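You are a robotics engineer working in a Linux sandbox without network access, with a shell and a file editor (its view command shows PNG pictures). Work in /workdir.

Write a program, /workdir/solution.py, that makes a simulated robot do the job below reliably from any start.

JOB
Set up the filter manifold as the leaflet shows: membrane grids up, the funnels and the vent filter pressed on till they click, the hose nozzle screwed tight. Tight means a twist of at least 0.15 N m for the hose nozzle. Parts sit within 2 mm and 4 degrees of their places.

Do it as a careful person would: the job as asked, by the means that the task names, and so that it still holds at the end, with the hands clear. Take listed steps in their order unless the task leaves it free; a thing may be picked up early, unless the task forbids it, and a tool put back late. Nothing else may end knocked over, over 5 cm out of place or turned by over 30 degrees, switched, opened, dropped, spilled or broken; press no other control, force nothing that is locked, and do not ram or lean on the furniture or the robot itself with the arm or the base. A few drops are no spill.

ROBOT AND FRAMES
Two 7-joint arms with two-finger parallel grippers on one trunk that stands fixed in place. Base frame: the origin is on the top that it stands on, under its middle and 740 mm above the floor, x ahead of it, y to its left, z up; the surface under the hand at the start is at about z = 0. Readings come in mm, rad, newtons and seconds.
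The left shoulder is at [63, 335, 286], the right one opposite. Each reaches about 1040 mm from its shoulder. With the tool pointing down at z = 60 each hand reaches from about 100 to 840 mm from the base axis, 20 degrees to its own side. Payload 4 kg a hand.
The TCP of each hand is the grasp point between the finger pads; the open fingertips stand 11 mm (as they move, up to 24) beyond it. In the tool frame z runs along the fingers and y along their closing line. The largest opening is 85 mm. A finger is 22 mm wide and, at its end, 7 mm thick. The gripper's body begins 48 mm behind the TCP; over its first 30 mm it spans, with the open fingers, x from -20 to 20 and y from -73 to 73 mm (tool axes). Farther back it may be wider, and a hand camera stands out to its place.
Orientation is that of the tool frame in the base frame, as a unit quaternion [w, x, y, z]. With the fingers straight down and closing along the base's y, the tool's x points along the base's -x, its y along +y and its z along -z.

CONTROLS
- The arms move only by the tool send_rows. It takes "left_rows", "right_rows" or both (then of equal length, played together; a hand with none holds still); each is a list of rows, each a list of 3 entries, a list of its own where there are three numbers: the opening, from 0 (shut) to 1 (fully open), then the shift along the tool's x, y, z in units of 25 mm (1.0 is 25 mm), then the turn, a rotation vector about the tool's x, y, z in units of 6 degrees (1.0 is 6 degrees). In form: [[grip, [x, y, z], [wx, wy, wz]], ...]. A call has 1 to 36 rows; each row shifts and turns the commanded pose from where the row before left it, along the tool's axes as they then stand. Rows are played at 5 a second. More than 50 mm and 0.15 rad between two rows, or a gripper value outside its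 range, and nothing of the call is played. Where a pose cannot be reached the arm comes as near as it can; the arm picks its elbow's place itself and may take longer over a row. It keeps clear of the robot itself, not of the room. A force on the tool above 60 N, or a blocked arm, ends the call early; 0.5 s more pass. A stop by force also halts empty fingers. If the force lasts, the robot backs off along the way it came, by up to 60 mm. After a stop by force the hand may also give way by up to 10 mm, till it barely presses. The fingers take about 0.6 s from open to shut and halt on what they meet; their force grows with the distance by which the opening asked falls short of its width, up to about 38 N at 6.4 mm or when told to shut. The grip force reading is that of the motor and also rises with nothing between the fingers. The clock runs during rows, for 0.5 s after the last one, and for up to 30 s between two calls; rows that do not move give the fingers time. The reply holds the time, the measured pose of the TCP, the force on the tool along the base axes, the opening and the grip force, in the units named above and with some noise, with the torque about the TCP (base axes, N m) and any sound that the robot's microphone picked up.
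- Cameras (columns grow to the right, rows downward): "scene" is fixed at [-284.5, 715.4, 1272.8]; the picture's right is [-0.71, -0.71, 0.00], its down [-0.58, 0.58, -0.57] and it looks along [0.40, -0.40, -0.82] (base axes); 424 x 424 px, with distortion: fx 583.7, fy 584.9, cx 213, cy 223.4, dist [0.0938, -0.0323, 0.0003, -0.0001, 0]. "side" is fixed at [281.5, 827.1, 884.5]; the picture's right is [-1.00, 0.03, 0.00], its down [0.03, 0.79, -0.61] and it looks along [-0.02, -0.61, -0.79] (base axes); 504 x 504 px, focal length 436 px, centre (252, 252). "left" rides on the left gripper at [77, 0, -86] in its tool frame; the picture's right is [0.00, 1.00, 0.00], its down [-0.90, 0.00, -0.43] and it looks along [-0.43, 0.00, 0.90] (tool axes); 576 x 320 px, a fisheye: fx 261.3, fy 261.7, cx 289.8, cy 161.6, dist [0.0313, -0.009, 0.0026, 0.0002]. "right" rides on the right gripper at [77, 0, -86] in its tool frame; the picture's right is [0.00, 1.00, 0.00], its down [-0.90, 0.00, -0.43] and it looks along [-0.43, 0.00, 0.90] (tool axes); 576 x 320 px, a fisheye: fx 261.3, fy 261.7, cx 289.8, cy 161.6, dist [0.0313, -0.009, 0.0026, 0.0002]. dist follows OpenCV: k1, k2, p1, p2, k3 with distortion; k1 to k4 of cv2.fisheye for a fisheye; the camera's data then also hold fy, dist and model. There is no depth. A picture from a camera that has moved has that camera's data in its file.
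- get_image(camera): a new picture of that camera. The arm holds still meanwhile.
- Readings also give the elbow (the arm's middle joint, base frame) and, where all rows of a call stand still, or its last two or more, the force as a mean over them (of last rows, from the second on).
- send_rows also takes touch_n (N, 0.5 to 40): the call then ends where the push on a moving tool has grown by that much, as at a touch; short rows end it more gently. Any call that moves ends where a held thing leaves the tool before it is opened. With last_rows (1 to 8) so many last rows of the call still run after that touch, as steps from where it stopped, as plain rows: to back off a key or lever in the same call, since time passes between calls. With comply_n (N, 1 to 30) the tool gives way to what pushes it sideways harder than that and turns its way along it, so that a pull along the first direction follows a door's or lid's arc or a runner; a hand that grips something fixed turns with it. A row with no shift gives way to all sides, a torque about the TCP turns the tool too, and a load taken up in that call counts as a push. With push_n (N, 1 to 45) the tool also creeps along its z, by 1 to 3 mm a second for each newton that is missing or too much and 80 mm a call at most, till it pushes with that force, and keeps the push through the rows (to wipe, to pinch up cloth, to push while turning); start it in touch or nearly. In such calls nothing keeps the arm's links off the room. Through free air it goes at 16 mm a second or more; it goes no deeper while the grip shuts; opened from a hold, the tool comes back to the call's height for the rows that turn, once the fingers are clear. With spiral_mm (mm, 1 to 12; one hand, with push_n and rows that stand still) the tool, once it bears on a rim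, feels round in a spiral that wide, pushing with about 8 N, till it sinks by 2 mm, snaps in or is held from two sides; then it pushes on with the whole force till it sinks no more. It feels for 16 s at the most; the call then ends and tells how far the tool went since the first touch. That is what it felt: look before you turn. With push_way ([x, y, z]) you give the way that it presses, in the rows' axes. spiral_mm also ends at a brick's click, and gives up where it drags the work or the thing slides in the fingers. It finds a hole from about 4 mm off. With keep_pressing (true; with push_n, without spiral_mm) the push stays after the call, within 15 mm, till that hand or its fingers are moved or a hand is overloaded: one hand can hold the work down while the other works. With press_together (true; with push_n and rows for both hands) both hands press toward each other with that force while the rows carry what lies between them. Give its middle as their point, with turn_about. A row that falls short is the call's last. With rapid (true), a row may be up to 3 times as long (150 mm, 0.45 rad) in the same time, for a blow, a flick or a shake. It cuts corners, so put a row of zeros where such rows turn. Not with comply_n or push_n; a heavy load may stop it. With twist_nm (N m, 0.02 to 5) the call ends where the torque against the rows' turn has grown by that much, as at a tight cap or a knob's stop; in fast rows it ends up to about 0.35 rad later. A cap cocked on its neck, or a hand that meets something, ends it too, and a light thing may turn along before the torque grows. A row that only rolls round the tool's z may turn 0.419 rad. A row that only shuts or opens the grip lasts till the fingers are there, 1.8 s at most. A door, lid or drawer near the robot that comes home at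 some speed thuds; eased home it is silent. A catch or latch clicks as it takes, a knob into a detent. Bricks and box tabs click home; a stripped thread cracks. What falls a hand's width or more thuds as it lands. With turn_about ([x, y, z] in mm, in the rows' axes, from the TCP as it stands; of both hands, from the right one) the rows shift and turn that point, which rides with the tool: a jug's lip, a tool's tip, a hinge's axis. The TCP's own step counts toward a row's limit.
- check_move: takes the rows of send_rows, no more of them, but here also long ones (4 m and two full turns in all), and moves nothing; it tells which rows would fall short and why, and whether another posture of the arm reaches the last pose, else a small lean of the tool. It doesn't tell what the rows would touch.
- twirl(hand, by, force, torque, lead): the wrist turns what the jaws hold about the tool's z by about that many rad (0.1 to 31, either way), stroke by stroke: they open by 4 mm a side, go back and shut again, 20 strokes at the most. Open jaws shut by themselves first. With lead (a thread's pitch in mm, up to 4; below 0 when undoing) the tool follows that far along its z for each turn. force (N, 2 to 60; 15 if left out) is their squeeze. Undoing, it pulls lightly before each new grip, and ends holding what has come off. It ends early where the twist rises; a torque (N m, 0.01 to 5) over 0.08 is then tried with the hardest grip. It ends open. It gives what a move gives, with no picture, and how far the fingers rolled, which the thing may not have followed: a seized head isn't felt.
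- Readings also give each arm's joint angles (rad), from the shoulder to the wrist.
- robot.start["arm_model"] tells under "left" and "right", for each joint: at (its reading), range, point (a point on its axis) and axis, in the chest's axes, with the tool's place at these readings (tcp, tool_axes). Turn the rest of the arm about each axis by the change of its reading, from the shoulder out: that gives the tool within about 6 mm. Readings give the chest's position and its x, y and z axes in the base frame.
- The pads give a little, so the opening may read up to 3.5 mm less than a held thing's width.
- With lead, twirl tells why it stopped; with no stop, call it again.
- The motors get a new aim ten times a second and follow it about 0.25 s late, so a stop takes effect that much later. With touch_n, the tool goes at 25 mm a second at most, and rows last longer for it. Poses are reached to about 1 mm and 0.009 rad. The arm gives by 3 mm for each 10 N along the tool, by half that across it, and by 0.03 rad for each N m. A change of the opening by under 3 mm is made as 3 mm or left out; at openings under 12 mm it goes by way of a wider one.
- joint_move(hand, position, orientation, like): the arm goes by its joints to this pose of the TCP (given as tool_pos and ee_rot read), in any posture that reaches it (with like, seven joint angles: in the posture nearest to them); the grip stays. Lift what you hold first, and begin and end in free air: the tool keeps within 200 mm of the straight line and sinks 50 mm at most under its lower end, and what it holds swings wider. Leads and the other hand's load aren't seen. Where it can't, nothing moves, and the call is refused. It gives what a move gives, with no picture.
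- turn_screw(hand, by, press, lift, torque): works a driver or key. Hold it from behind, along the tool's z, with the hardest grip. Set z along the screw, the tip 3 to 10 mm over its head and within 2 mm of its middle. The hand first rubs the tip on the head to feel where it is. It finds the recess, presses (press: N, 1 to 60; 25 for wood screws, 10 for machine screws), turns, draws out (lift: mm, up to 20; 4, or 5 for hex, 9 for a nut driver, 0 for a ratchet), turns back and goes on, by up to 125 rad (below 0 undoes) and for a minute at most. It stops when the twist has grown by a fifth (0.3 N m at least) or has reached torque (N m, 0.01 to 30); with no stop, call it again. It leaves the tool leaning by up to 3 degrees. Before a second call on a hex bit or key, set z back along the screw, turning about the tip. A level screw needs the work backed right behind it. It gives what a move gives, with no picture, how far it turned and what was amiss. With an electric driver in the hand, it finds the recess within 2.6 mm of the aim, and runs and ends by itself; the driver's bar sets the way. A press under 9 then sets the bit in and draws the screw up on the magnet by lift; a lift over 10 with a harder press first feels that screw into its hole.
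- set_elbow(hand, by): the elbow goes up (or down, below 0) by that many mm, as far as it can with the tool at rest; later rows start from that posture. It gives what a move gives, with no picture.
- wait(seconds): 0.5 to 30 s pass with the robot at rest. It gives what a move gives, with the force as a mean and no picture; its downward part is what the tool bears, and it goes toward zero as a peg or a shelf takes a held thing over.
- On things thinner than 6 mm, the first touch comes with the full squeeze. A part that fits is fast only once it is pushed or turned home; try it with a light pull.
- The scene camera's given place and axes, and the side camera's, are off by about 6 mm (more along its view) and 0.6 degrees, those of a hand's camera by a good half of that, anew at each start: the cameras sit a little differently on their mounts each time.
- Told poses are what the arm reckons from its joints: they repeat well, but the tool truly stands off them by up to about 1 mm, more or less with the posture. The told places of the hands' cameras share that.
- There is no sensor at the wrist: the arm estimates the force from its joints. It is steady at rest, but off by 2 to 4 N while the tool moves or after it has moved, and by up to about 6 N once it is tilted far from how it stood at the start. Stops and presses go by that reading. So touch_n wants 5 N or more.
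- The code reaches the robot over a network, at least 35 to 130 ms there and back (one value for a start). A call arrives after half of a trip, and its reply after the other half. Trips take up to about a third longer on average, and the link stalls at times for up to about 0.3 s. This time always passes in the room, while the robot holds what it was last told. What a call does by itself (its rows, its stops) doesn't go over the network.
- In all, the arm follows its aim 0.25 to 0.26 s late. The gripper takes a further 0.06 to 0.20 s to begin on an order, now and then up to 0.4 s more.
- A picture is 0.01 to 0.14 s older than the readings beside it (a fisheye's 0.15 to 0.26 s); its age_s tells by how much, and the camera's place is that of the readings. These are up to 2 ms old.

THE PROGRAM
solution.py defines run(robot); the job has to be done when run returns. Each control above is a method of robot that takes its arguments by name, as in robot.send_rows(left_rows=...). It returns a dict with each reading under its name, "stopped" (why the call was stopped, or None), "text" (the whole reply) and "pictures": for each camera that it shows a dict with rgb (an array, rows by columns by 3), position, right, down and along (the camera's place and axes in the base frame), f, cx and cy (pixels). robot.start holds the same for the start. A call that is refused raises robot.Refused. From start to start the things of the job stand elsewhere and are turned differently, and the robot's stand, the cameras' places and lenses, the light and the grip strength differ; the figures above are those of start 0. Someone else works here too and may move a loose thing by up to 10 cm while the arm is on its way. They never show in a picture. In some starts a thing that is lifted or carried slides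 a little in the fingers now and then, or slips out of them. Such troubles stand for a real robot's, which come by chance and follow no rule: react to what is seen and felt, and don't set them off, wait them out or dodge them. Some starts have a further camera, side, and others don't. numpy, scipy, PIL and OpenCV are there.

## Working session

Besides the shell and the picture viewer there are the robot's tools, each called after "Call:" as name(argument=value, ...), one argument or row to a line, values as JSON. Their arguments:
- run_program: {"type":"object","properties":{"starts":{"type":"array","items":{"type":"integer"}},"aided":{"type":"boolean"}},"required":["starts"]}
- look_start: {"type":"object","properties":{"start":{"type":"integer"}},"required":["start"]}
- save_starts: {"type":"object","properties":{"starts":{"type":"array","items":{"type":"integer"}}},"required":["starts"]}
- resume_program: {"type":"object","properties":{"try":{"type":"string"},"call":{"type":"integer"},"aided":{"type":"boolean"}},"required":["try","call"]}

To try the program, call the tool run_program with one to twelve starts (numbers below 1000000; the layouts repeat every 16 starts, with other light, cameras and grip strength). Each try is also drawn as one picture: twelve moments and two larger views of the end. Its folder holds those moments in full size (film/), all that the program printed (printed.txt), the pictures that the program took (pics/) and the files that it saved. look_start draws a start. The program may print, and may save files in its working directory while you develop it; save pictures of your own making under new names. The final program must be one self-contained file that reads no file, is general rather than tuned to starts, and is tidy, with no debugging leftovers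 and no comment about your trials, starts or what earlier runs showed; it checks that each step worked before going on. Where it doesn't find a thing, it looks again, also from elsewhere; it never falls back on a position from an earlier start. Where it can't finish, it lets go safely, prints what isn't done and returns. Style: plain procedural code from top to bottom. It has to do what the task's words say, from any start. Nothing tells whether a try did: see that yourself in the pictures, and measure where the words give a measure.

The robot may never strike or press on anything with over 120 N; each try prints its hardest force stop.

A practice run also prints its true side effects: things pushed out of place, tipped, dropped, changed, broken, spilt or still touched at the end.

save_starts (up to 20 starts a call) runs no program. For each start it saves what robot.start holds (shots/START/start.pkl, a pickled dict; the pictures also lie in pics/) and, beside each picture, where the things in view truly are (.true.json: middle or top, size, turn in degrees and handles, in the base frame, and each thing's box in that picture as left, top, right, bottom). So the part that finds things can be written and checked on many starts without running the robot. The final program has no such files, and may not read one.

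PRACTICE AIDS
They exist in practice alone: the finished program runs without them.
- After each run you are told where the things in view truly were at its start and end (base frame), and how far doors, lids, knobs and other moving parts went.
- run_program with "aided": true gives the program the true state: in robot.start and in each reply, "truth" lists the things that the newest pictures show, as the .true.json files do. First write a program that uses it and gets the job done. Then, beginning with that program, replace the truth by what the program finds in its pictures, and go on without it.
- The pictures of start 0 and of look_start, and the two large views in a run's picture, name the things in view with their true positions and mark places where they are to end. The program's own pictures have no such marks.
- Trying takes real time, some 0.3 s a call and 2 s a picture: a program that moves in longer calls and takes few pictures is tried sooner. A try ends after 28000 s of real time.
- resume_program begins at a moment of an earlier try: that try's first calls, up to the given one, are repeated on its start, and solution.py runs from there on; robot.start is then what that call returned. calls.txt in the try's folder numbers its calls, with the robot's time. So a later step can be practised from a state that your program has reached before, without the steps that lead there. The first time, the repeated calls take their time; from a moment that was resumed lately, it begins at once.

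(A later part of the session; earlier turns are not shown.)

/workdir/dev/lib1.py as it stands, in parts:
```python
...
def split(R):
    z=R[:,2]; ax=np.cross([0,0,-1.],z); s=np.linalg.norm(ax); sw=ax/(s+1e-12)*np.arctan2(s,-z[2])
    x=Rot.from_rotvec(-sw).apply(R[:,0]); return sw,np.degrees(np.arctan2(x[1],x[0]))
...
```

Call:
run_program(
  starts=[33,34,35,36,37,38,39,40],
  aided=true,
)

```text
start 33: the program ran to its end; ended at 644 s after 373 calls; force stops 0; side effects: none; picture: runs/014_start33/film.png
truly, at the start (base frame, mm): steel manifold middle [217.0, -86.0, 51.0], turned -86.0 degrees; rubber bung middle [115.0, 148.0, 15.0], turned -57.0 degrees; rubber bung middle [183.0, 218.0, 15.0], turned -80.0 degrees; rubber bung middle [124.0, 226.0, 15.0], turned -93.0 degrees; filter base middle [307.0, 355.0, 28.0], turned -81.0 degrees; filter base middle [317.0, 291.0, 28.0], turned -81.0 degrees; filter base middle [327.0, 227.0, 28.0], turned -81.0 degrees; membrane disc middle [353.0, -373.0, 25.0], turned -105.0 degrees; membrane disc middle [337.0, -436.0, 25.0], turned -105.0 degrees; membrane disc middle [320.0, -498.0, 25.0], turned -105.0 degrees; filter funnel middle [203.0, -366.0, 34.0], turned -76.0 degrees; filter funnel middle [203.0, -451.0, 34.0], turned -92.0 degrees; filter funnel middle [226.0, -558.0, 34.0], turned -76.0 degrees; vent filter middle [225.0, 351.0, 28.0], turned -90.0 degrees; hose nozzle middle [331.0, -251.0, 21.0], turned -63.0 degrees; leaflet middle [576.0, -45.0, 133.0], turned -80.0 degrees
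truly, at the end (base frame, mm): steel manifold middle [217.0, -86.0, 51.0], turned -87.0 degrees; rubber bung middle [223.0, -186.0, 101.0], turned -43.0 degrees; rubber bung middle [217.0, -86.0, 101.0], turned -63.0 degrees; rubber bung middle [210.0, 14.0, 101.0], turned -14.0 degrees; filter base middle [210.0, 14.0, 111.0], turned -78.0 degrees; filter base middle [217.0, -86.0, 111.0], turned -127.0 degrees; filter base middle [223.0, -186.0, 111.0], turned -20.0 degrees; membrane disc middle [222.0, -186.0, 134.0], turned -166.0 degrees; membrane disc middle [52.0, -107.0, 3.0], turned -173.0 degrees; membrane disc middle [217.0, -86.0, 134.0], turned -86.0 degrees; filter funnel middle [203.0, -366.0, 34.0], turned -76.0 degrees; filter funnel middle [217.0, -86.0, 161.0], turned -15.0 degrees; filter funnel middle [223.0, -186.0, 161.0], turned 45.0 degrees; vent filter middle [207.0, 79.0, 86.0], turned 151.0 degrees; hose nozzle middle [227.0, -251.0, 94.0], turned 153.0 degrees; membrane rest middle [337.0, -436.0, 11.0], turned -105.0 degrees
calls 374 pics 54 cpu 22

start 34: the program ran to its end; ended at 1074 s after 601 calls; force stops 0; side effects: none; picture: runs/014_start34/film.png
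truly, at the start (base frame, mm): steel manifold middle [250.0, 106.0, 51.0], turned -89.0 degrees; rubber bung middle [111.0, 261.0, 15.0], turned -89.0 degrees; rubber bung middle [145.0, 436.0, 15.0], turned -121.0 degrees; rubber bung middle [301.0, 411.0, 15.0], turned -121.0 degrees; filter base middle [371.0, 516.0, 28.0], turned -75.0 degrees; filter base middle [388.0, 454.0, 28.0], turned -75.0 degrees; filter base middle [405.0, 391.0, 28.0], turned -75.0 degrees; membrane disc middle [398.0, -186.0, 25.0], turned -79.0 degrees; membrane disc middle [410.0, -250.0, 25.0], turned -79.0 degrees; membrane disc middle [423.0, -314.0, 25.0], turned -79.0 degrees; filter funnel middle [146.0, -62.0, 34.0], turned -77.0 degrees; filter funnel middle [115.0, -149.0, 34.0], turned -71.0 degrees; filter funnel middle [213.0, -229.0, 34.0], turned -59.0 degrees; vent filter middle [266.0, 566.0, 28.0], turned -66.0 degrees; hose nozzle middle [397.0, -83.0, 21.0], turned -106.0 degrees; drying block middle [388.0, 454.0, 13.0], turned -75.0 degrees
truly, at the end (base frame, mm): steel manifold middle [250.0, 106.0, 51.0], turned -89.0 degrees; rubber bung middle [250.0, 106.0, 101.0], turned -155.0 degrees; rubber bung middle [250.0, 6.0, 101.0], turned -121.0 degrees; filter base middle [247.0, 206.0, 111.0], turned 178.0 degrees; filter base middle [250.0, 106.0, 111.0], turned -135.0 degrees; filter base middle [250.0, 6.0, 111.0], turned -148.0 degrees; membrane disc middle [250.0, 6.0, 134.0], turned -153.0 degrees; membrane disc middle [247.0, 206.0, 134.0], turned -79.0 degrees; membrane disc middle [251.0, 106.0, 134.0], turned -154.0 degrees; filter funnel middle [250.0, 6.0, 161.0], turned -2.0 degrees; filter funnel middle [250.0, 106.0, 161.0], turned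 -42.0 degrees; filter funnel middle [247.0, 206.0, 161.0], turned -13.0 degrees; vent filter middle [247.0, 271.0, 86.0], turned -126.0 degrees; hose nozzle middle [252.0, -59.0, 89.0], turned 14.0 degrees; vent block middle [266.0, 565.0, 9.0], turned -66.0 degrees; drying block middle [388.0, 454.0, 13.0], turned -75.0 degrees
calls 602 pics 61 cpu 25

start 35: the program ran to its end; ended at 960 s after 546 calls; force stops 0; side effects: none; picture: runs/014_start35/film.png
truly, at the start (base frame, mm): steel manifold middle [223.0, -88.0, 51.0], turned -93.0 degrees; rubber bung middle [237.0, 173.0, 15.0], turned -90.0 degrees; rubber bung middle [117.0, 194.0, 15.0], turned -121.0 degrees; rubber bung middle [246.0, 337.0, 15.0], turned -73.0 degrees; filter base middle [344.0, 286.0, 28.0], turned -75.0 degrees; filter base middle [361.0, 223.0, 28.0], turned -75.0 degrees; filter base middle [378.0, 160.0, 28.0], turned -75.0 degrees; membrane disc middle [356.0, -398.0, 25.0], turned -94.0 degrees; membrane disc middle [350.0, -463.0, 25.0], turned -94.0 degrees; membrane disc middle [345.0, -528.0, 25.0], turned -94.0 degrees; filter funnel middle [236.0, -371.0, 34.0], turned -97.0 degrees; filter funnel middle [156.0, -437.0, 34.0], turned -88.0 degrees; filter funnel middle [172.0, -521.0, 34.0], turned -116.0 degrees; vent filter middle [164.0, 271.0, 28.0], turned -119.0 degrees; hose nozzle middle [336.0, -325.0, 21.0], turned -71.0 degrees; leaflet middle [546.0, -202.0, 133.0], turned -80.0 degrees
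truly, at the end (base frame, mm): steel manifold middle [223.0, -89.0, 51.0], turned -93.0 degrees; rubber bung middle [223.0, -88.0, 101.0], turned -136.0 degrees; rubber bung middle [218.0, -188.0, 101.0], turned -76.0 degrees; rubber bung middle [229.0, 10.0, 101.0], turned 159.0 degrees; filter base middle [230.0, 10.0, 111.0], turned 150.0 degrees; filter base middle [223.0, -88.0, 111.0], turned -120.0 degrees; filter base middle [217.0, -188.0, 111.0], turned -137.0 degrees; membrane disc middle [223.0, -88.0, 134.0], turned -94.0 degrees; membrane disc middle [218.0, -188.0, 134.0], turned 114.0 degrees; membrane disc middle [230.0, 10.0, 134.0], turned -99.0 degrees; filter funnel middle [223.0, -88.0, 161.0], turned -52.0 degrees; filter funnel middle [230.0, 10.0, 163.0], turned 91.0 degrees; filter funnel middle [217.0, -188.0, 161.0], turned -57.0 degrees; vent filter middle [232.0, 76.0, 86.0], turned 31.0 degrees; hose nozzle middle [214.0, -253.0, 89.0], turned -70.0 degrees; membrane rest middle [350.0, -463.0, 11.0], turned -94.0 degrees
calls 547 pics 56 cpu 22

start 36: the program ran to its end; ended at 646 s after 343 calls; force stops 0; side effects: none; picture: runs/014_start36/film.png
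truly, at the start (base frame, mm): steel manifold middle [205.0, 11.0, 51.0], turned -102.0 degrees; rubber bung middle [156.0, 303.0, 15.0], turned -86.0 degrees; rubber bung middle [261.0, 332.0, 15.0], turned -102.0 degrees; rubber bung middle [258.0, 428.0, 15.0], turned -92.0 degrees; filter base middle [355.0, 398.0, 28.0], turned -97.0 degrees; filter base middle [347.0, 334.0, 28.0], turned -97.0 degrees; filter base middle [340.0, 269.0, 28.0], turned -97.0 degrees; membrane disc middle [350.0, -281.0, 25.0], turned -98.0 degrees; membrane disc middle [340.0, -346.0, 25.0], turned -98.0 degrees; membrane disc middle [331.0, -410.0, 25.0], turned -98.0 degrees; filter funnel middle [162.0, -280.0, 34.0], turned -87.0 degrees; filter funnel middle [256.0, -342.0, 34.0], turned -89.0 degrees; filter funnel middle [236.0, -419.0, 34.0], turned -88.0 degrees; vent filter middle [258.0, 506.0, 28.0], turned -63.0 degrees; hose nozzle middle [346.0, -180.0, 21.0], turned -77.0 degrees; leaflet middle [530.0, -27.0, 133.0], turned -101.0 degrees
truly, at the end (base frame, mm): steel manifold middle [205.0, 11.0, 51.0], turned -102.0 degrees; rubber bung middle [226.0, 109.0, 101.0], turned -86.0 degrees; rubber bung middle [205.0, 12.0, 101.0], turned -108.0 degrees; rubber bung middle [186.0, -86.0, 101.0], turned -102.0 degrees; filter base middle [186.0, -86.0, 111.0], turned -162.0 degrees; filter base middle [205.0, 12.0, 111.0], turned 56.0 degrees; filter base middle [226.0, 109.0, 111.0], turned -82.0 degrees; membrane disc middle [343.0, -307.0, 19.0], turned -149.0 degrees; membrane disc middle [205.0, 12.0, 134.0], turned -100.0 degrees; membrane disc middle [186.0, -85.0, 134.0], turned -54.0 degrees; filter funnel middle [162.0, -280.0, 34.0], turned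 -87.0 degrees; filter funnel middle [186.0, -86.0, 161.0], turned -134.0 degrees; filter funnel middle [205.0, 12.0, 161.0], turned -39.0 degrees; vent filter middle [238.0, 173.0, 86.0], turned 133.0 degrees; hose nozzle middle [380.0, -349.0, 12.0], turned -22.0 degrees; vent block middle [258.0, 506.0, 9.0], turned -63.0 degrees
calls 344 pics 57 cpu 25

start 37: the program ran to its end; ended at 968 s after 543 calls; force stops 0; side effects: none; picture: runs/014_start37/film.png
truly, at the start (base frame, mm): steel manifold middle [198.0, 162.0, 51.0], turned -94.0 degrees; rubber bung middle [181.0, 414.0, 15.0], turned -101.0 degrees; rubber bung middle [77.0, 493.0, 15.0], turned -75.0 degrees; rubber bung middle [178.0, 528.0, 15.0], turned -54.0 degrees; filter base middle [346.0, 591.0, 28.0], turned -118.0 degrees; filter base middle [316.0, 534.0, 28.0], turned -118.0 degrees; filter base middle [285.0, 476.0, 28.0], turned -118.0 degrees; membrane disc middle [304.0, -122.0, 25.0], turned -86.0 degrees; membrane disc middle [309.0, -187.0, 25.0], turned -86.0 degrees; membrane disc middle [314.0, -252.0, 25.0], turned -86.0 degrees; filter funnel middle [85.0, -105.0, 34.0], turned -71.0 degrees; filter funnel middle [216.0, -172.0, 34.0], turned -106.0 degrees; filter funnel middle [71.0, -222.0, 34.0], turned -70.0 degrees; vent filter middle [102.0, 583.0, 28.0], turned -98.0 degrees; hose nozzle middle [307.0, -38.0, 21.0], turned -60.0 degrees; leaflet middle [508.0, 148.0, 133.0], turned -91.0 degrees
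truly, at the end (base frame, mm): steel manifold middle [197.0, 162.0, 51.0], turned -94.0 degrees; rubber bung middle [204.0, 262.0, 101.0], turned -173.0 degrees; rubber bung middle [197.0, 163.0, 101.0], turned -143.0 degrees; rubber bung middle [191.0, 62.0, 101.0], turned -111.0 degrees; filter base middle [190.0, 63.0, 111.0], turned 60.0 degrees; filter base middle [197.0, 163.0, 111.0], turned 153.0 degrees; filter base middle [203.0, 261.0, 111.0], turned -148.0 degrees; membrane disc middle [190.0, 63.0, 134.0], turned -161.0 degrees; membrane disc middle [197.0, 163.0, 134.0], turned 111.0 degrees; membrane disc middle [203.0, 261.0, 134.0], turned -39.0 degrees; filter funnel middle [190.0, 63.0, 161.0], turned 35.0 degrees; filter funnel middle [197.0, 163.0, 161.0], turned 134.0 degrees; filter funnel middle [203.0, 261.0, 161.0], turned -70.0 degrees; vent filter middle [208.0, 327.0, 86.0], turned -53.0 degrees; hose nozzle middle [187.0, -2.0, 89.0], turned 0.0 degrees; vent block middle [102.0, 584.0, 9.0], turned -98.0 degrees
calls 544 pics 57 cpu 24

start 38: the program ran to its end; ended at 1022 s after 607 calls; force stops 0; side effects: none; picture: runs/014_start38/film.png
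truly, at the start (base frame, mm): steel manifold middle [207.0, 102.0, 51.0], turned -98.0 degrees; rubber bung middle [214.0, 360.0, 15.0], turned -86.0 degrees; rubber bung middle [152.0, 396.0, 15.0], turned -93.0 degrees; rubber bung middle [216.0, 540.0, 15.0], turned -93.0 degrees; filter base middle [341.0, 529.0, 28.0], turned -73.0 degrees; filter base middle [360.0, 467.0, 28.0], turned -73.0 degrees; filter base middle [380.0, 405.0, 28.0], turned -73.0 degrees; membrane disc middle [329.0, -202.0, 25.0], turned -97.0 degrees; membrane disc middle [321.0, -267.0, 25.0], turned -97.0 degrees; membrane disc middle [313.0, -331.0, 25.0], turned -97.0 degrees; filter funnel middle [221.0, -157.0, 34.0], turned -93.0 degrees; filter funnel middle [121.0, -194.0, 34.0], turned -60.0 degrees; filter funnel middle [199.0, -329.0, 34.0], turned -65.0 degrees; vent filter middle [156.0, 560.0, 28.0], turned -93.0 degrees; hose nozzle middle [346.0, -135.0, 21.0], turned -94.0 degrees; leaflet middle [540.0, -1.0, 133.0], turned -90.0 degrees
truly, at the end (base frame, mm): steel manifold middle [208.0, 102.0, 51.0], turned -98.0 degrees; rubber bung middle [208.0, 102.0, 101.0], turned -106.0 degrees; rubber bung middle [222.0, 201.0, 101.0], turned -78.0 degrees; rubber bung middle [193.0, 3.0, 101.0], turned -106.0 degrees; filter base middle [208.0, 102.0, 111.0], turned -148.0 degrees; filter base middle [222.0, 202.0, 111.0], turned -117.0 degrees; filter base middle [193.0, 3.0, 111.0], turned 62.0 degrees; membrane disc middle [192.0, 3.0, 134.0], turned -157.0 degrees; membrane disc middle [209.0, 103.0, 134.0], turned -157.0 degrees; membrane disc middle [222.0, 201.0, 134.0], turned -111.0 degrees; filter funnel middle [193.0, 3.0, 161.0], turned -94.0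 degrees; filter funnel middle [208.0, 102.0, 161.0], turned 150.0 degrees; filter funnel middle [222.0, 202.0, 161.0], turned -79.0 degrees; vent filter middle [230.0, 266.0, 86.0], turned -154.0 degrees; hose nozzle middle [185.0, -61.0, 89.0], turned -35.0 degrees; vent block middle [156.0, 560.0, 9.0], turned -93.0 degrees
calls 608 pics 61 cpu 24

start 39: the program ran to its end; ended at 1013 s after 578 calls; force stops 0; side effects: none; picture: runs/014_start39/film.png
truly, at the start (base frame, mm): steel manifold middle [217.0, 214.0, 51.0], turned -96.0 degrees; rubber bung middle [291.0, 514.0, 15.0], turned -85.0 degrees; rubber bung middle [112.0, 461.0, 15.0], turned -88.0 degrees; rubber bung middle [335.0, 604.0, 15.0], turned -73.0 degrees; filter base middle [358.0, 504.0, 28.0], turned -90.0 degrees; filter base middle [358.0, 439.0, 28.0], turned -90.0 degrees; filter base middle [359.0, 374.0, 28.0], turned -90.0 degrees; membrane disc middle [337.0, -90.0, 25.0], turned -87.0 degrees; membrane disc middle [341.0, -155.0, 25.0], turned -87.0 degrees; membrane disc middle [345.0, -220.0, 25.0], turned -87.0 degrees; filter funnel middle [127.0, -82.0, 34.0], turned -56.0 degrees; filter funnel middle [227.0, -158.0, 34.0], turned -85.0 degrees; filter funnel middle [127.0, -189.0, 34.0], turned -111.0 degrees; vent filter middle [253.0, 690.0, 28.0], turned -96.0 degrees; hose nozzle middle [330.0, -20.0, 21.0], turned -91.0 degrees; leaflet middle [579.0, 167.0, 133.0], turned -99.0 degrees
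truly, at the end (base frame, mm): steel manifold middle [218.0, 214.0, 51.0], turned -96.0 degrees; rubber bung middle [207.0, 114.0, 101.0], turned -83.0 degrees; rubber bung middle [228.0, 313.0, 101.0], turned -119.0 degrees; rubber bung middle [217.0, 215.0, 101.0], turned -134.0 degrees; filter base middle [217.0, 215.0, 111.0], turned 165.0 degrees; filter base middle [228.0, 313.0, 111.0], turned -103.0 degrees; filter base middle [207.0, 114.0, 111.0], turned 62.0 degrees; membrane disc middle [207.0, 113.0, 134.0], turned -160.0 degrees; membrane disc middle [154.0, 70.0, 3.0], turned -163.0 degrees; membrane disc middle [216.0, 215.0, 134.0], turned -146.0 degrees; filter funnel middle [207.0, 114.0, 161.0], turned 34.0 degrees; filter funnel middle [217.0, 215.0, 161.0], turned -145.0 degrees; filter funnel middle [127.0, -189.0, 34.0], turned -111.0 degrees; vent filter middle [235.0, 378.0, 86.0], turned -52.0 degrees; hose nozzle middle [201.0, 50.0, 89.0], turned -61.0 degrees; vent block middle [252.0, 690.0, 9.0], turned -96.0 degrees
calls 579 pics 67 cpu 33

start 40: the program ran to its end; ended at 1006 s after 563 calls; force stops 0; side effects: none; picture: runs/014_start40/film.png
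truly, at the start (base frame, mm): steel manifold middle [236.0, 109.0, 51.0], turned -87.0 degrees; rubber bung middle [295.0, 379.0, 15.0], turned -75.0 degrees; rubber bung middle [174.0, 358.0, 15.0], turned -91.0 degrees; rubber bung middle [361.0, 479.0, 15.0], turned -73.0 degrees; filter base middle [361.0, 380.0, 28.0], turned -90.0 degrees; filter base middle [361.0, 315.0, 28.0], turned -90.0 degrees; filter base middle [361.0, 250.0, 28.0], turned -90.0 degrees; membrane disc middle [423.0, -143.0, 25.0], turned -70.0 degrees; membrane disc middle [445.0, -204.0, 25.0], turned -70.0 degrees; membrane disc middle [467.0, -265.0, 25.0], turned -70.0 degrees; filter funnel middle [227.0, -154.0, 34.0], turned -84.0 degrees; filter funnel middle [276.0, -248.0, 34.0], turned -60.0 degrees; filter funnel middle [191.0, -335.0, 34.0], turned -100.0 degrees; vent filter middle [247.0, 576.0, 28.0], turned -92.0 degrees; hose nozzle middle [363.0, -69.0, 21.0], turned -64.0 degrees; membrane rest middle [445.0, -204.0, 11.0], turned -70.0 degrees
truly, at the end (base frame, mm): steel manifold middle [236.0, 109.0, 51.0], turned -87.0 degrees; rubber bung middle [236.0, 109.0, 101.0], turned -73.0 degrees; rubber bung middle [231.0, 209.0, 101.0], turned 130.0 degrees; rubber bung middle [240.0, 8.0, 101.0], turned -88.0 degrees; filter base middle [236.0, 108.0, 111.0], turned 75.0 degrees; filter base middle [230.0, 209.0, 111.0], turned -133.0 degrees; filter base middle [240.0, 8.0, 111.0], turned 17.0 degrees; membrane disc middle [240.0, 7.0, 134.0], turned -159.0 degrees; membrane disc middle [312.0, -73.0, 3.0], turned -167.0 degrees; membrane disc middle [236.0, 108.0, 134.0], turned -70.0 degrees; filter funnel middle [240.0, 8.0, 163.0], turned 37.0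 degrees; filter funnel middle [236.0, 108.0, 161.0], turned 60.0 degrees; filter funnel middle [191.0, -335.0, 34.0], turned -100.0 degrees; vent filter middle [229.0, 274.0, 86.0], turned -152.0 degrees; hose nozzle middle [243.0, -56.0, 89.0], turned 58.0 degrees; vent block middle [247.0, 576.0, 9.0], turned -92.0 degrees
calls 564 pics 54 cpu 23
```

```bash
cd /workdir/runs; for s in 33 36; do echo == $s; grep -v '^  5.   noted' 014_start$s/said.txt | grep -v -E 'press|shut|support|seat' | cut -c1-230; done
```

```text
== 33
  54 manifold [217.9 -85.9 93.6] l[4.1 0.14 0.58 -0.19 0.03 -0.30] r[4.6 -3.0 -1.5 -0.05 0.18 0.12] [490.0 -80.0 12.0]
  54 hose nozzle -165 left 8.0 300.0 1.7 t 93.8
  57   sight hose nozzle [332.0 -251.5 -0.01] [-0.02 0.47 -0.01] 0.74 0.89 err [1.0 -0.50 -0.00] tilt 0 0
  64   hold [-0.66 -0.12 0.00] [0.14 0.05 0.02] 0.70 0.84 27.9 err [0.40 0.50 0.10] tilt 0 0
  68   lowered [-0.29 -0.01 0.29 -0.02 0.01 0.01] [0.40 1.2 0.80] True False
  87   screwed 0123
  90 vent filter 165 left -24.0 15.0 2.5 t 162.7
  93   sight vent filter [224.7 350.1 5.0] [0.68 0.11 0.03] 0.80 0.98 err [-0.30 -0.90 -0.50] tilt 0 0
 102   hold [-4.2 -0.21 4.0] [0.13 -0.01 -0.06] 0.48 0.71 35.4 err [1.6 5.5 -2.1] tilt 0 1
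 105   lowered [0.16 -1.3 11.7 -0.02 0.05 0.14] [-0.60 -0.30 2.0] True False
 106   spiral [0.36 3.7 -3.1 -0.37 -0.22 -1.1] [-0.40 -0.20 1.7] True [the left tool went since the first touch: [0.3, 4.8, -14.6] heard: snap stopped in row 3 (left hand): it sank and bears again, or is held from two sides; the c
 109 bung -100 right -8.0 0.00 0.85 t 200.9
 114   sight bung [114.6 147.5 0.02] [0.62 1.5 0.02] 0.88 0.98 err [-0.40 -0.50 0.00] tilt 0 0
 123   hold [-0.21 0.30 1.1] [0.18 0.07 -0.02] 0.68 0.80 27.2 err [-0.10 -0.60 0.10] tilt 0 0
 126   lowered [-0.29 -0.57 0.18 -0.13 0.07 -0.09] [-1.7 0.70 2.5] True False
 129 bung 0 right 0.00 0.00 0.40 t 239.7
 132   sight bung [183.4 217.9 -0.01] [-0.55 -0.09 -0.01] 0.83 0.95 err [0.40 -0.10 -0.00] tilt 0 0
 142   hold [0.18 0.17 0.09] [-0.04 0.10 0.00] 0.76 0.75 26.9 err [0.20 -0.40 0.50] tilt 0 0
 148   lowered [0.03 -0.35 0.51 -0.34 0.04 0.21] [2.3 -0.40 1.3] True False
 151 bung 100 right -8.0 345.0 1.4 t 272.2
 154   sight bung [124.2 224.6 -0.02] [0.19 0.62 -0.02] 0.85 0.99 err [0.20 -1.4 -0.00] tilt 0 0
 165   hold [-0.00 0.03 0.05] [0.41 0.06 -0.06] 0.68 0.69 26.5 err [0.60 0.50 0.20] tilt 1 1
 171   lowered [-0.00 -0.02 0.81 0.02 -0.13 -0.08] [0.90 -3.1 1.5] True False
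 174 filter base -100 left 0.00 270.0 0.21 t 305.6
 180   sight filter base [327.7 226.5 5.0] [-0.33 -1.5 0.00] 0.80 0.94 err [0.70 -0.50 0.00] tilt 0 0
 188   hold [0.92 -0.09 1.1] [-0.87 0.02 0.01] 0.61 0.70 47.3 err [0.40 -0.20 0.50] tilt 1 1
 196   lowered [-0.59 0.08 0.18 0.10 0.03 0.26] [-1.5 0.50 1.1] True False
 199 filter base 0 left 0.00 285.0 0.81 t 351.7
 202   sight filter base [317.4 290.6 5.0] [-0.60 -1.4 0.04] 0.73 0.84 err [0.40 -0.40 0.00] tilt 0 0
 209   hold [0.26 -0.08 -0.86] [-0.55 -0.02 0.00] 0.68 0.84 47.3 err [-0.50 -0.90 1.1] tilt 0 0
 212   lowered [0.22 -0.11 1.1 -0.18 0.24 -0.03] [-0.20 0.10 0.60] True False
 215 filter base 100 left -8.0 0.00 0.85 t 382.3
 218   sight filter base [307.6 354.7 5.0] [-0.35 -1.3 0.01] 0.75 0.88 err [0.60 -0.30 0.00] tilt 0 0
 225   hold [1.1 0.19 7.0] [-0.17 -0.07 0.02] 0.59 0.75 47.3 err [1.0 0.10 0.90] tilt 0 1
 228   lowered [0.17 0.11 1.0 0.01 -0.18 0.28] [-1.4 0.50 0.30] True False
 231 membrane -100 right 0.00 60.0 0.30 t 413.5
 237   sight membrane [352.6 -373.5 22.0] [-1.4 0.53 0.03] 0.95 0.99 err [-0.40 -0.50 0.00] tilt 0 0
 247   hold [1.0 -0.02 -0.93] [-0.49 0.00 0.00] 0.52 0.80 39.4 err [0.40 -0.20 0.70] tilt 1 2
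 253   lowered [0.61 -0.02 1.0 0.12 -0.04 0.04] [-0.60 -1.1 1.0] True False
 256 membrane 0 right 0.00 45.0 0.00 t 453.2
 260   sight membrane [336.2 -436.8 22.0] [-1.8 -0.82 0.05] 0.95 0.99 err [-0.80 -0.80 0.00] tilt 0 0
 272   hold [0.63 0.06 -1.0] [-0.09 -0.06 0.00] 0.48 0.80 39.4 err [0.40 -0.60 0.70] tilt 0 3
 278   lowered [0.21 0.74 2.3 0.34 0.24 -0.18] [1.0 -0.40 2.2] True False
 281   LOST [192.4 -86.7 253.1] stopped in row 2 (right hand): the held thing left the tool; the commanded pose is now the measured one
 287   noted membrane [50.0 -108.0 6.0] [0.00 0.00 -1.00] 0.93 26
 287 membrane 0 right 0.00 0.00 0.00 t 496.4
 291   sight membrane [319.2 -499.2 22.0] [-0.78 0.79 -0.00] 0.95 0.99 err [-0.80 -1.2 -0.00] tilt 0 0
 298   hold [-0.07 0.10 0.05] [-0.38 -0.02 -0.00] 0.51 0.80 39.4 err [-0.70 0.30 -0.70] tilt 1 2
 304   lowered [0.08 0.17 0.75 0.35 0.27 0.21] [-1.3 0.70 -0.40] True False
 307 membrane 100 None t 529.4
 307 membrane 100 None t 529.4
 307 membrane 100 None t 529.4
 307 membrane 100 None t 529.4
 307 funnel -100 right 0.00 240.0 0.02 t 529.4
 311   sight funnel [225.9 -559.7 0.06] [-2.1 -1.7 0.06] 0.74 0.83 err [-0.10 -1.7 0.10] tilt 0 0
 323   hold [-0.82 0.09 -0.78] [-0.15 0.29 0.00] 0.53 0.64 54.4 err [0.20 0.10 1.1] tilt 0 0
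 327   lowered [-0.07 -0.29 0.74 0.11 0.14 0.10] [0.40 -0.20 1.7] True False
 338 funnel 0 right -16.0 315.0 1.8 t 575.9
 342   sight funnel [203.0 -451.2 0.05] [-0.97 0.77 0.05] 0.69 0.88 err [0.00 -0.20 0.10] tilt 0 0
 354   hold [-0.33 0.22 -0.79] [0.24 -0.04 -0.07] 0.59 0.73 54.7 err [0.40 -0.30 0.70] tilt 0 0
 362   lowered [0.64 0.62 5.4 0.08 0.36 -0.03] [1.9 0.50 -0.30] True False
 363   spiral [0.14 0.02 0.70 0.41 0.25 0.53] [-0.30 2.2 8.0] False [the right tool went since the first touch: [0.1, -0.5, 0.0]]
== 36
  53 manifold [205.4 11.8 78.4] l[0.29 -0.44 -4.9 -0.15 0.19 -0.42] r[-2.1 1.6 0.09 0.04 0.25 -0.02] [434.0 -16.0 -9.0]
  53 hose nozzle -165 left 0.00 0.00 0.72 t 99.1
  56   sight hose nozzle [345.4 -179.5 -0.01] [-0.58 0.49 -0.01] 0.76 0.93 err [-0.60 0.50 -0.00] tilt 0 0
  61   LOST [345.7 -179.8 206.4] stopped in row 4 (left hand): the held thing left the tool; the commanded pose is now the measured one
  87   noted hose nozzle [260.9 517.7 18.4] [-0.16 0.93 -0.32] 0.43 5
  87 hose nozzle -165 None t 181.6
  87 hose nozzle -165 None t 181.6
  87 hose nozzle -165 None t 181.6
  87 vent filter 165 left -8.0 90.0 3.9 t 181.6
  93   sight vent filter [258.5 506.5 5.0] [0.48 0.48 0.01] 0.82 0.97 err [0.50 0.50 -0.50] tilt 0 0
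 101   hold [-2.1 -0.00 0.02] [0.18 -0.02 -0.03] 0.49 0.67 35.9 err [0.10 1.9 -0.20] tilt 0 2
 104   lowered [0.50 0.54 -1.4 0.10 0.04 0.71] [0.40 -0.80 -0.50] True True
 107 bung -100 left -16.0 0.00 1.5 t 223.0
 110   sight bung [257.7 428.4 -0.02] [-0.30 0.39 -0.02] 0.84 0.96 err [-0.30 0.40 -0.00] tilt 0 0
 118   hold [0.23 -0.21 0.06] [0.39 -0.07 -0.11] 0.73 0.61 26.8 err [0.00 -0.50 0.40] tilt 1 0
 122   lowered [0.36 0.59 0.52 -0.07 -0.16 -0.08] [1.0 -0.30 0.40] True False
 125 bung 0 left -16.0 0.00 1.5 t 255.1
 128   sight bung [261.4 332.9 -0.04] [-0.64 0.87 -0.04] 0.83 0.94 err [0.40 0.90 -0.00] tilt 0 0
 135   hold [-0.80 -0.19 0.05] [-0.07 -0.09 0.02] 0.71 0.77 26.5 err [0.10 0.50 0.30] tilt 0 1
 139   lowered [0.13 0.40 0.84 0.10 -0.04 0.06] [0.40 0.10 1.6] True False
 142 bung 100 right -24.0 330.0 3.4 t 284.6
 148   sight bung [156.5 302.7 -0.01] [0.50 0.72 -0.01] 0.83 0.96 err [0.50 -0.30 -0.00] tilt 0 0
 155   hold [-1.0 0.12 0.08] [0.17 -0.02 -0.08] 0.67 0.72 27.3 err [-0.00 0.50 0.20] tilt 0 2
 162   lowered [-0.51 -0.12 0.81 -0.41 0.19 -0.12] [0.70 -0.40 2.5] True False
 165 filter base -100 left 0.00 60.0 0.00 t 327.9
 171   sight filter base [355.1 399.4 5.0] [-0.90 -0.60 0.00] 0.79 0.92 err [0.10 1.4 0.00] tilt 0 0
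 182   hold [-1.2 -0.26 -0.04] [0.14 0.01 -0.00] 0.63 0.81 47.6 err [-0.20 0.20 -0.80] tilt 0 1
 185   lowered [-0.28 -0.01 -0.15 -0.23 -0.02 -0.26] [0.20 -1.8 0.70] True False
 188 filter base 0 left 0.00 75.0 0.00 t 372.2
 191   sight filter base [347.8 334.6 5.0] [-0.25 0.62 0.00] 0.77 0.92 err [0.80 0.60 0.00] tilt 0 0
 199   hold [-1.3 0.30 0.05] [-0.14 -0.01 0.00] 0.72 0.89 47.3 err [0.00 0.70 -0.30] tilt 0 0
 207   lowered [-0.07 -0.51 -0.74 0.03 -0.07 0.08] [0.80 -0.40 1.5] True False
 210 filter base 100 left 0.00 0.00 0.01 t 412.1
 213   sight filter base [340.3 270.0 4.9] [0.27 0.00 -0.08] 0.74 0.86 err [0.30 1.0 -0.10] tilt 0 0
 221   hold [0.13 -0.11 0.06] [-0.30 -0.00 0.00] 0.67 0.81 47.6 err [0.20 0.10 -0.10] tilt 0 0
 224   lowered [0.23 -0.83 0.06 -0.07 0.06 0.03] [0.70 0.40 0.00] True False
 227 membrane -100 right 0.00 60.0 0.00 t 442.8
 233   sight membrane [345.5 -296.8 22.0] [-4.5 -14.8 0.01] 0.26 0.43 err [2.5 10.2 6.0] tilt 0 26
 240   noted membrane [342.0 -306.0 6.0] [0.00 0.00 -1.00] 0.87 13
 240 membrane -100 right 0.00 315.0 0.92 t 472.4
 243   sight membrane [331.6 -410.2 22.0] [-0.43 -0.20 0.02] 0.96 0.97 err [0.60 -0.20 0.00] tilt 0 0
 252   hold [-0.20 -0.04 0.01] [-0.07 0.08 -0.00] 0.73 0.93 39.5 err [-0.20 -1.0 -0.60] tilt 0 2
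 255   lowered [-0.08 0.48 0.61 -0.34 -0.17 -0.11] [0.80 0.90 0.70] True False
 258 membrane 0 right 0.00 0.00 0.37 t 502.6
 261   sight membrane [340.6 -346.3 22.0] [0.63 -0.26 -0.01] 0.94 0.96 err [0.60 -0.30 -0.00] tilt 0 0
 273   hold [0.04 0.33 -0.98] [-0.22 0.02 0.00] 0.71 0.97 39.5 err [0.20 0.30 0.60] tilt 0 1
 276   lowered [0.43 0.33 1.6 -0.23 -0.01 0.13] [-0.70 0.10 0.50] True False
 279 membrane 100 None t 534.5
 279 membrane 100 None t 534.5
 279 membrane 100 None t 534.5
 279 membrane 100 None t 534.5
 279 funnel -100 left 16.0 285.0 2.0 t 534.5
 284   sight funnel [256.0 -341.6 -0.03] [-2.0 2.4 -0.03] 0.79 0.87 err [-0.00 0.40 -0.00] tilt 0 0
 291   hold [0.04 0.37 0.17] [-0.23 0.22 -0.07] 0.54 0.69 54.9 err [0.30 0.80 -0.50] tilt 0 0
 296   lowered [-0.11 -1.4 -0.29 -0.34 0.03 0.11] [-0.50 -1.5 -0.30] True False
 308 funnel 0 right -16.0 330.0 1.5 t 583.5
 313   sight funnel [236.5 -419.6 0.13] [-1.5 0.36 0.13] 0.56 0.77 err [0.50 -0.60 0.10] tilt 0 0
 322   hold [0.47 -0.33 0.03] [0.43 0.38 -0.12] 0.68 0.79 56.4 err [0.80 -0.10 0.50] tilt 0 1
 330   lowered [0.02 0.65 5.5 0.22 0.23 0.00] [0.80 -0.20 2.3] True False
 331   spiral [-2.4 1.9 0.76 0.62 0.41 -0.43] [1.1 -2.3 0.20] False [the right tool went since the first touch: [-2.2, 1.4, -4.6] stopped in row 3 (right hand): it sank and bears again, or is held from two sides; the commanded pos
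```

```bash
cd /workdir/runs; cat > /workdir/dev/digest.py <<'E'
import sys,glob,re
for f in sorted(sum([glob.glob(f'/workdir/runs/{a}*/said.txt') for a in sys.argv[1:]],[])):
    print('==',f.split('/')[-2]); head=None; first=None
    for l in open(f):
        l=l.rstrip(); w=l.split(); 
        if len(w)<2: continue
        n=[float(x) for x in re.findall(r'-?\d+\.?\d*',l[4:])]
        if first is None: first=w[0]
        if l[5]!=' ': 
            head=l
            if 'None' in l: print(l); head=None
            continue
        k=w[1]; show=True
        if k=='noted': show=w[0]!=first
        elif k=='sight': show=max(map(abs,n[3:5]))>4.5 or n[6]<.5
        elif k=='hold': show=max(map(abs,n[0:3]))>2.5 or abs(n[3])>3.5 or n[6]<.4 or (len(n)>11 and max(map(abs,n[9:12]))>1.9)
        elif k=='support': show=max(map(abs,n[0:2]))>3 or n[4]<.5
        elif k=='lowered': show=abs(n[2])>1.9
        elif k=='seat': show=abs(n[2])>1.2 or n[3]>3 or n[4]<.6 or max(map(abs,n[0:2]))>3.5
        elif k in('shut','press'): show=False
        if show:
            if head: print(head); head=None
            print(l[:170])
E
python3 /workdir/dev/digest.py 014_start34 014_start35 014_start37 014_start38 014_start39 014_start40
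```

```text
== 014_start34
  52 hose nozzle -165 right 0.00 0.00 0.00 t 101.3
 230   screwed 010000001000100000000010123
 259 bung -100 left -8.0 0.00 0.85 t 473.6
 275   hold [0.07 0.24 0.00] [0.26 0.12 -0.04] 0.70 0.59 27.9 err [2.6 0.20 0.40] tilt 0 1
 308 bung 100 right -32.0 315.0 4.6 t 556.6
 322   support cup [-3.3 1.5 0.01] 0.85 0.98
 333   seat [-3.7 0.70 0.12] 0.51 0.85 err [-2.1 -0.20 0.10] tilt 1 0
 333 filter base -100 left 0.00 300.0 0.00 t 599.6
 351   lowered [0.15 -0.21 9.7 -0.08 0.05 -0.30] [-0.20 0.00 -0.10] True False
 352   spiral [-0.35 0.39 0.14 0.29 0.04 1.4] [1.6 0.70 0.90] False [the left tool went since the first touch: [-0.6, 0.8, -8.8] stopped in row 3 (left hand): it sank and
 374 filter base 100 left 0.00 0.00 0.64 t 689.4
 387   hold [0.64 -0.11 0.15] [-0.93 -0.12 0.01] 0.70 0.70 47.7 err [-0.10 -2.5 0.50] tilt 1 2
 387   support bung [3.1 -0.91 -0.01] 0.86 0.96
 390   lowered [0.52 -0.12 28.1 0.05 0.01 -0.22] [-1.0 -2.1 1.0] True False
 391   spiral [-1.6 -1.1 0.46 -0.12 0.52 -1.6] [-0.60 -3.3 0.60] False [the left tool went since the first touch: [-2.0, -1.2, -26.9] stopped in row 3 (left hand): it san
 417 membrane 0 right 0.00 75.0 0.00 t 772.2
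 437   lowered [-0.52 0.03 2.4 0.23 0.19 0.16] [0.20 0.10 0.80] True False
 444   lowered [0.37 0.46 2.5 0.23 -0.16 0.11] [-0.20 -0.90 0.00] True False
 448   support filter base [-3.2 0.09 0.00] 0.73 0.93
 451   lowered [0.26 0.81 2.2 -0.34 0.20 -0.02] [0.10 0.60 0.50] True False
 455   support filter base [-3.5 0.19 0.02] 0.66 0.89
 463   lowered [-0.21 0.45 2.2 -0.22 0.23 0.26] [-1.0 -1.8 1.6] True False
 464   PUT DOWN [409.3 -249.5 22.1] [0.00 0.00 1.0] inf
 571 funnel 100 left 0.00 0.00 0.66 t 1023.7
 582   hold [-0.00 0.23 -0.15] [0.08 -0.35 -0.00] 0.37 0.33 56.4 err [0.80 1.0 -0.90] tilt 0 0
 585   lowered [0.71 0.65 4.5 0.03 0.09 0.03] [0.80 -0.10 1.1] True False
== 014_start35
  56 hose nozzle -165 left 16.0 285.0 2.3 t 103.5
 230   screwed 100000000000000000010000123
 307 bung 100 left -16.0 0.00 1.8 t 544.6
 321   hold [-2.7 -0.28 1.0] [-0.41 -0.07 0.12] 0.58 0.67 26.4 err [1.7 1.3 -0.60] tilt 1 2
 367 filter base 100 left 0.00 0.00 0.00 t 651.5
 384   lowered [-0.39 -0.48 27.2 0.29 0.07 -0.04] [0.90 0.30 -1.0] True False
 385   spiral [-2.4 -0.38 1.0 1.5 -0.04 0.01] [-2.8 -1.7 11.0] False [the left tool went since the first touch: [-2.1, -0.5, -0.1]]
 450 funnel -100 right -8.0 300.0 1.3 t 814.1
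 468   lowered [-0.37 0.29 4.8 0.04 0.41 -0.29] [-1.4 -0.10 -0.50] True False
 512 funnel 100 right -24.0 315.0 2.7 t 902.5
 531   lowered [0.37 0.74 3.9 -0.22 -0.12 0.17] [-0.70 0.90 0.70] True False
== 014_start37
  54 hose nozzle -165 left 0.00 225.0 0.00 t 103.6
 226   screwed 001000000000000000000000123
 299 bung 100 left -24.0 60.0 2.8 t 541.2
 302   sight bung [165.5 402.0 0.00] [-14.5 -14.0 0.00] -0.00 0.13 err [-68.5 -19.0 0.00] tilt 0 0
 302   noted bung [234.0 420.0 0.00] [0.00 0.00 1.00] 0.80 4
 302 bung 100 left -16.0 30.0 1.9 t 547.0
 314   hold [-4.4 -0.01 5.0] [0.58 -0.03 -0.17] 0.66 0.86 28.5 err [-4.2 2.2 -2.6] tilt 1 0
 322   lowered [-0.65 -0.02 12.7 -0.39 -0.13 0.16] [-0.90 1.7 0.30] True False
 323   spiral [-3.3 0.98 -4.9 0.32 -1.9 0.63] [-0.90 1.7 1.5] False [the left tool went since the first touch: [-3.0, 1.2, -16.7] stopped in row 3 (left hand): it sank an
 482 funnel 0 left 0.00 0.00 0.08 t 872.8
 500   lowered [0.28 -0.89 5.1 -0.10 0.08 0.05] [1.1 -1.5 -2.5] True False
== 014_start38
  54 hose nozzle -165 right 0.00 45.0 0.00 t 100.3
 233   screwed 000000000000000000000000123
 236 vent filter 165 left -16.0 0.00 2.2 t 418.2
 255   hold [-0.86 -0.04 0.01] [-0.03 0.02 0.01] 0.26 0.41 36.0 err [-0.80 1.4 -0.10] tilt 0 4
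 386 membrane -100 right 0.00 60.0 0.00 t 676.4
 411   lowered [0.55 -0.07 2.1 0.00 -0.35 0.10] [-0.90 -0.20 0.40] True False
 422   lowered [-0.06 0.09 2.0 0.00 -0.17 -0.15] [0.40 -1.5 0.60] True False
 432   lowered [0.51 0.55 2.0 0.00 0.01 0.04] [0.30 -0.60 -0.10] True False
 443   lowered [0.40 0.57 2.2 0.11 -0.02 -0.02] [-1.3 1.1 -0.80] True False
 444   PUT DOWN [329.0 -202.1 22.1] [0.00 0.00 1.0] inf
== 014_start39
  55 hose nozzle -165 left 0.00 255.0 0.00 t 103.1
 229   screwed 000000000000000000000000123
 232 vent filter 165 left -16.0 0.00 1.7 t 422.3
 246   hold [-2.4 0.35 2.0] [0.34 0.02 -0.10] 0.41 0.65 35.5 err [-2.2 -2.4 -0.40] tilt 0 1
 450 membrane 100 left -8.0 210.0 1.7 t 782.6
 463   hold [2.0 -0.01 -6.0] [-3.9 0.04 0.67] 0.41 0.66 40.0 err [3.9 0.40 4.3] tilt 4 2
 467   lowered [0.46 0.12 7.0 -0.19 -0.19 0.39] [0.10 -1.1 -0.20] True False
 471   hold [1.2 0.12 -0.98] [-0.53 0.08 0.11] 0.56 0.67 40.0 err [4.9 0.50 5.1] tilt 0 6
 479   lowered [-0.57 -0.25 8.0 -0.12 -0.11 -0.10] [-1.3 -2.6 -4.5] True False
 482   LOST [209.6 311.6 225.0] stopped in row 3 (left hand): the held thing left the tool; the commanded pose is now the measured one
 524   noted membrane [152.0 70.0 6.0] [0.00 0.00 -1.00] 0.75 253
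 524 membrane 100 None t 919.9
 524 membrane 100 None t 919.9
 524 membrane 100 None t 919.9
== 014_start40
  52 hose nozzle -165 right 0.00 0.00 0.00 t 101.1
 231   screwed 000000000000000000000100123
 234 vent filter 165 left -16.0 0.00 2.1 t 419.8
 262   lowered [-0.16 0.79 10.2 -0.05 -0.22 0.09] [-3.1 -0.60 2.2] True False
 263   spiral [-0.66 1.3 -2.6 -0.19 -0.32 -0.92] [-1.5 0.60 2.1] True [the left tool went since the first touch: [-0.2, 0.7, -12.3] heard: snap stopped in row 3 (left han
 266 bung -100 left 0.00 30.0 0.00 t 474.5
 278   carry fell short [-0.38 -1.7 -91.8 -0.03 -0.01 -0.40] [175 -31 90 103 32 78 43]
 281   carry fell short [-1.5 0.71 -77.1 -0.21 -0.37 -0.09] [175 -26 96 107 27 72 17]
 283   carry fell short [-0.84 0.61 -79.7 -0.37 -0.01 0.05] [176 -25 96 107 26 72 -13]
 285   carry fell short [-1.7 1.5 -94.8 -0.33 -0.39 0.41] [175 -23 94 105 24 74 -43]
 287   carry fell short [-4.6 -4.8 -113.5 9.5 -0.56 0.60] [175 -19 96 103 19 75 -59]
 287   PUT DOWN [360.8 478.0 -0.01] [0.00 0.00 1.0] 0.00
 409 filter base 100 left -8.0 0.00 0.85 t 718.6
 423   lowered [-0.04 -0.09 24.6 0.11 -0.02 -0.16] [-0.20 -0.40 1.4] True False
 424   spiral [-1.5 1.3 -1.5 1.6 0.67 -0.27] [6.2 -0.70 7.0] False [the left tool went since the first touch: [-0.8, 1.4, -0.6]]
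 451 membrane 0 right 0.00 90.0 0.00 t 809.6
 464   LOST [300.1 -13.4 299.1] stopped in row 14 (right hand): the held thing left the tool; the commanded pose is now the measured one
 473   noted membrane [312.0 -74.0 6.0] [0.00 0.00 -1.00] 0.93 18
 494 membrane 100 None t 884.2
 494 membrane 100 None t 884.2
 494 membrane 100 None t 884.2
 494 membrane 100 None t 884.2
 494 funnel -100 left 0.00 240.0 0.03 t 884.2
 511   lowered [0.20 -0.37 3.2 -0.11 0.14 0.24] [1.3 -1.4 -0.60] True False
```

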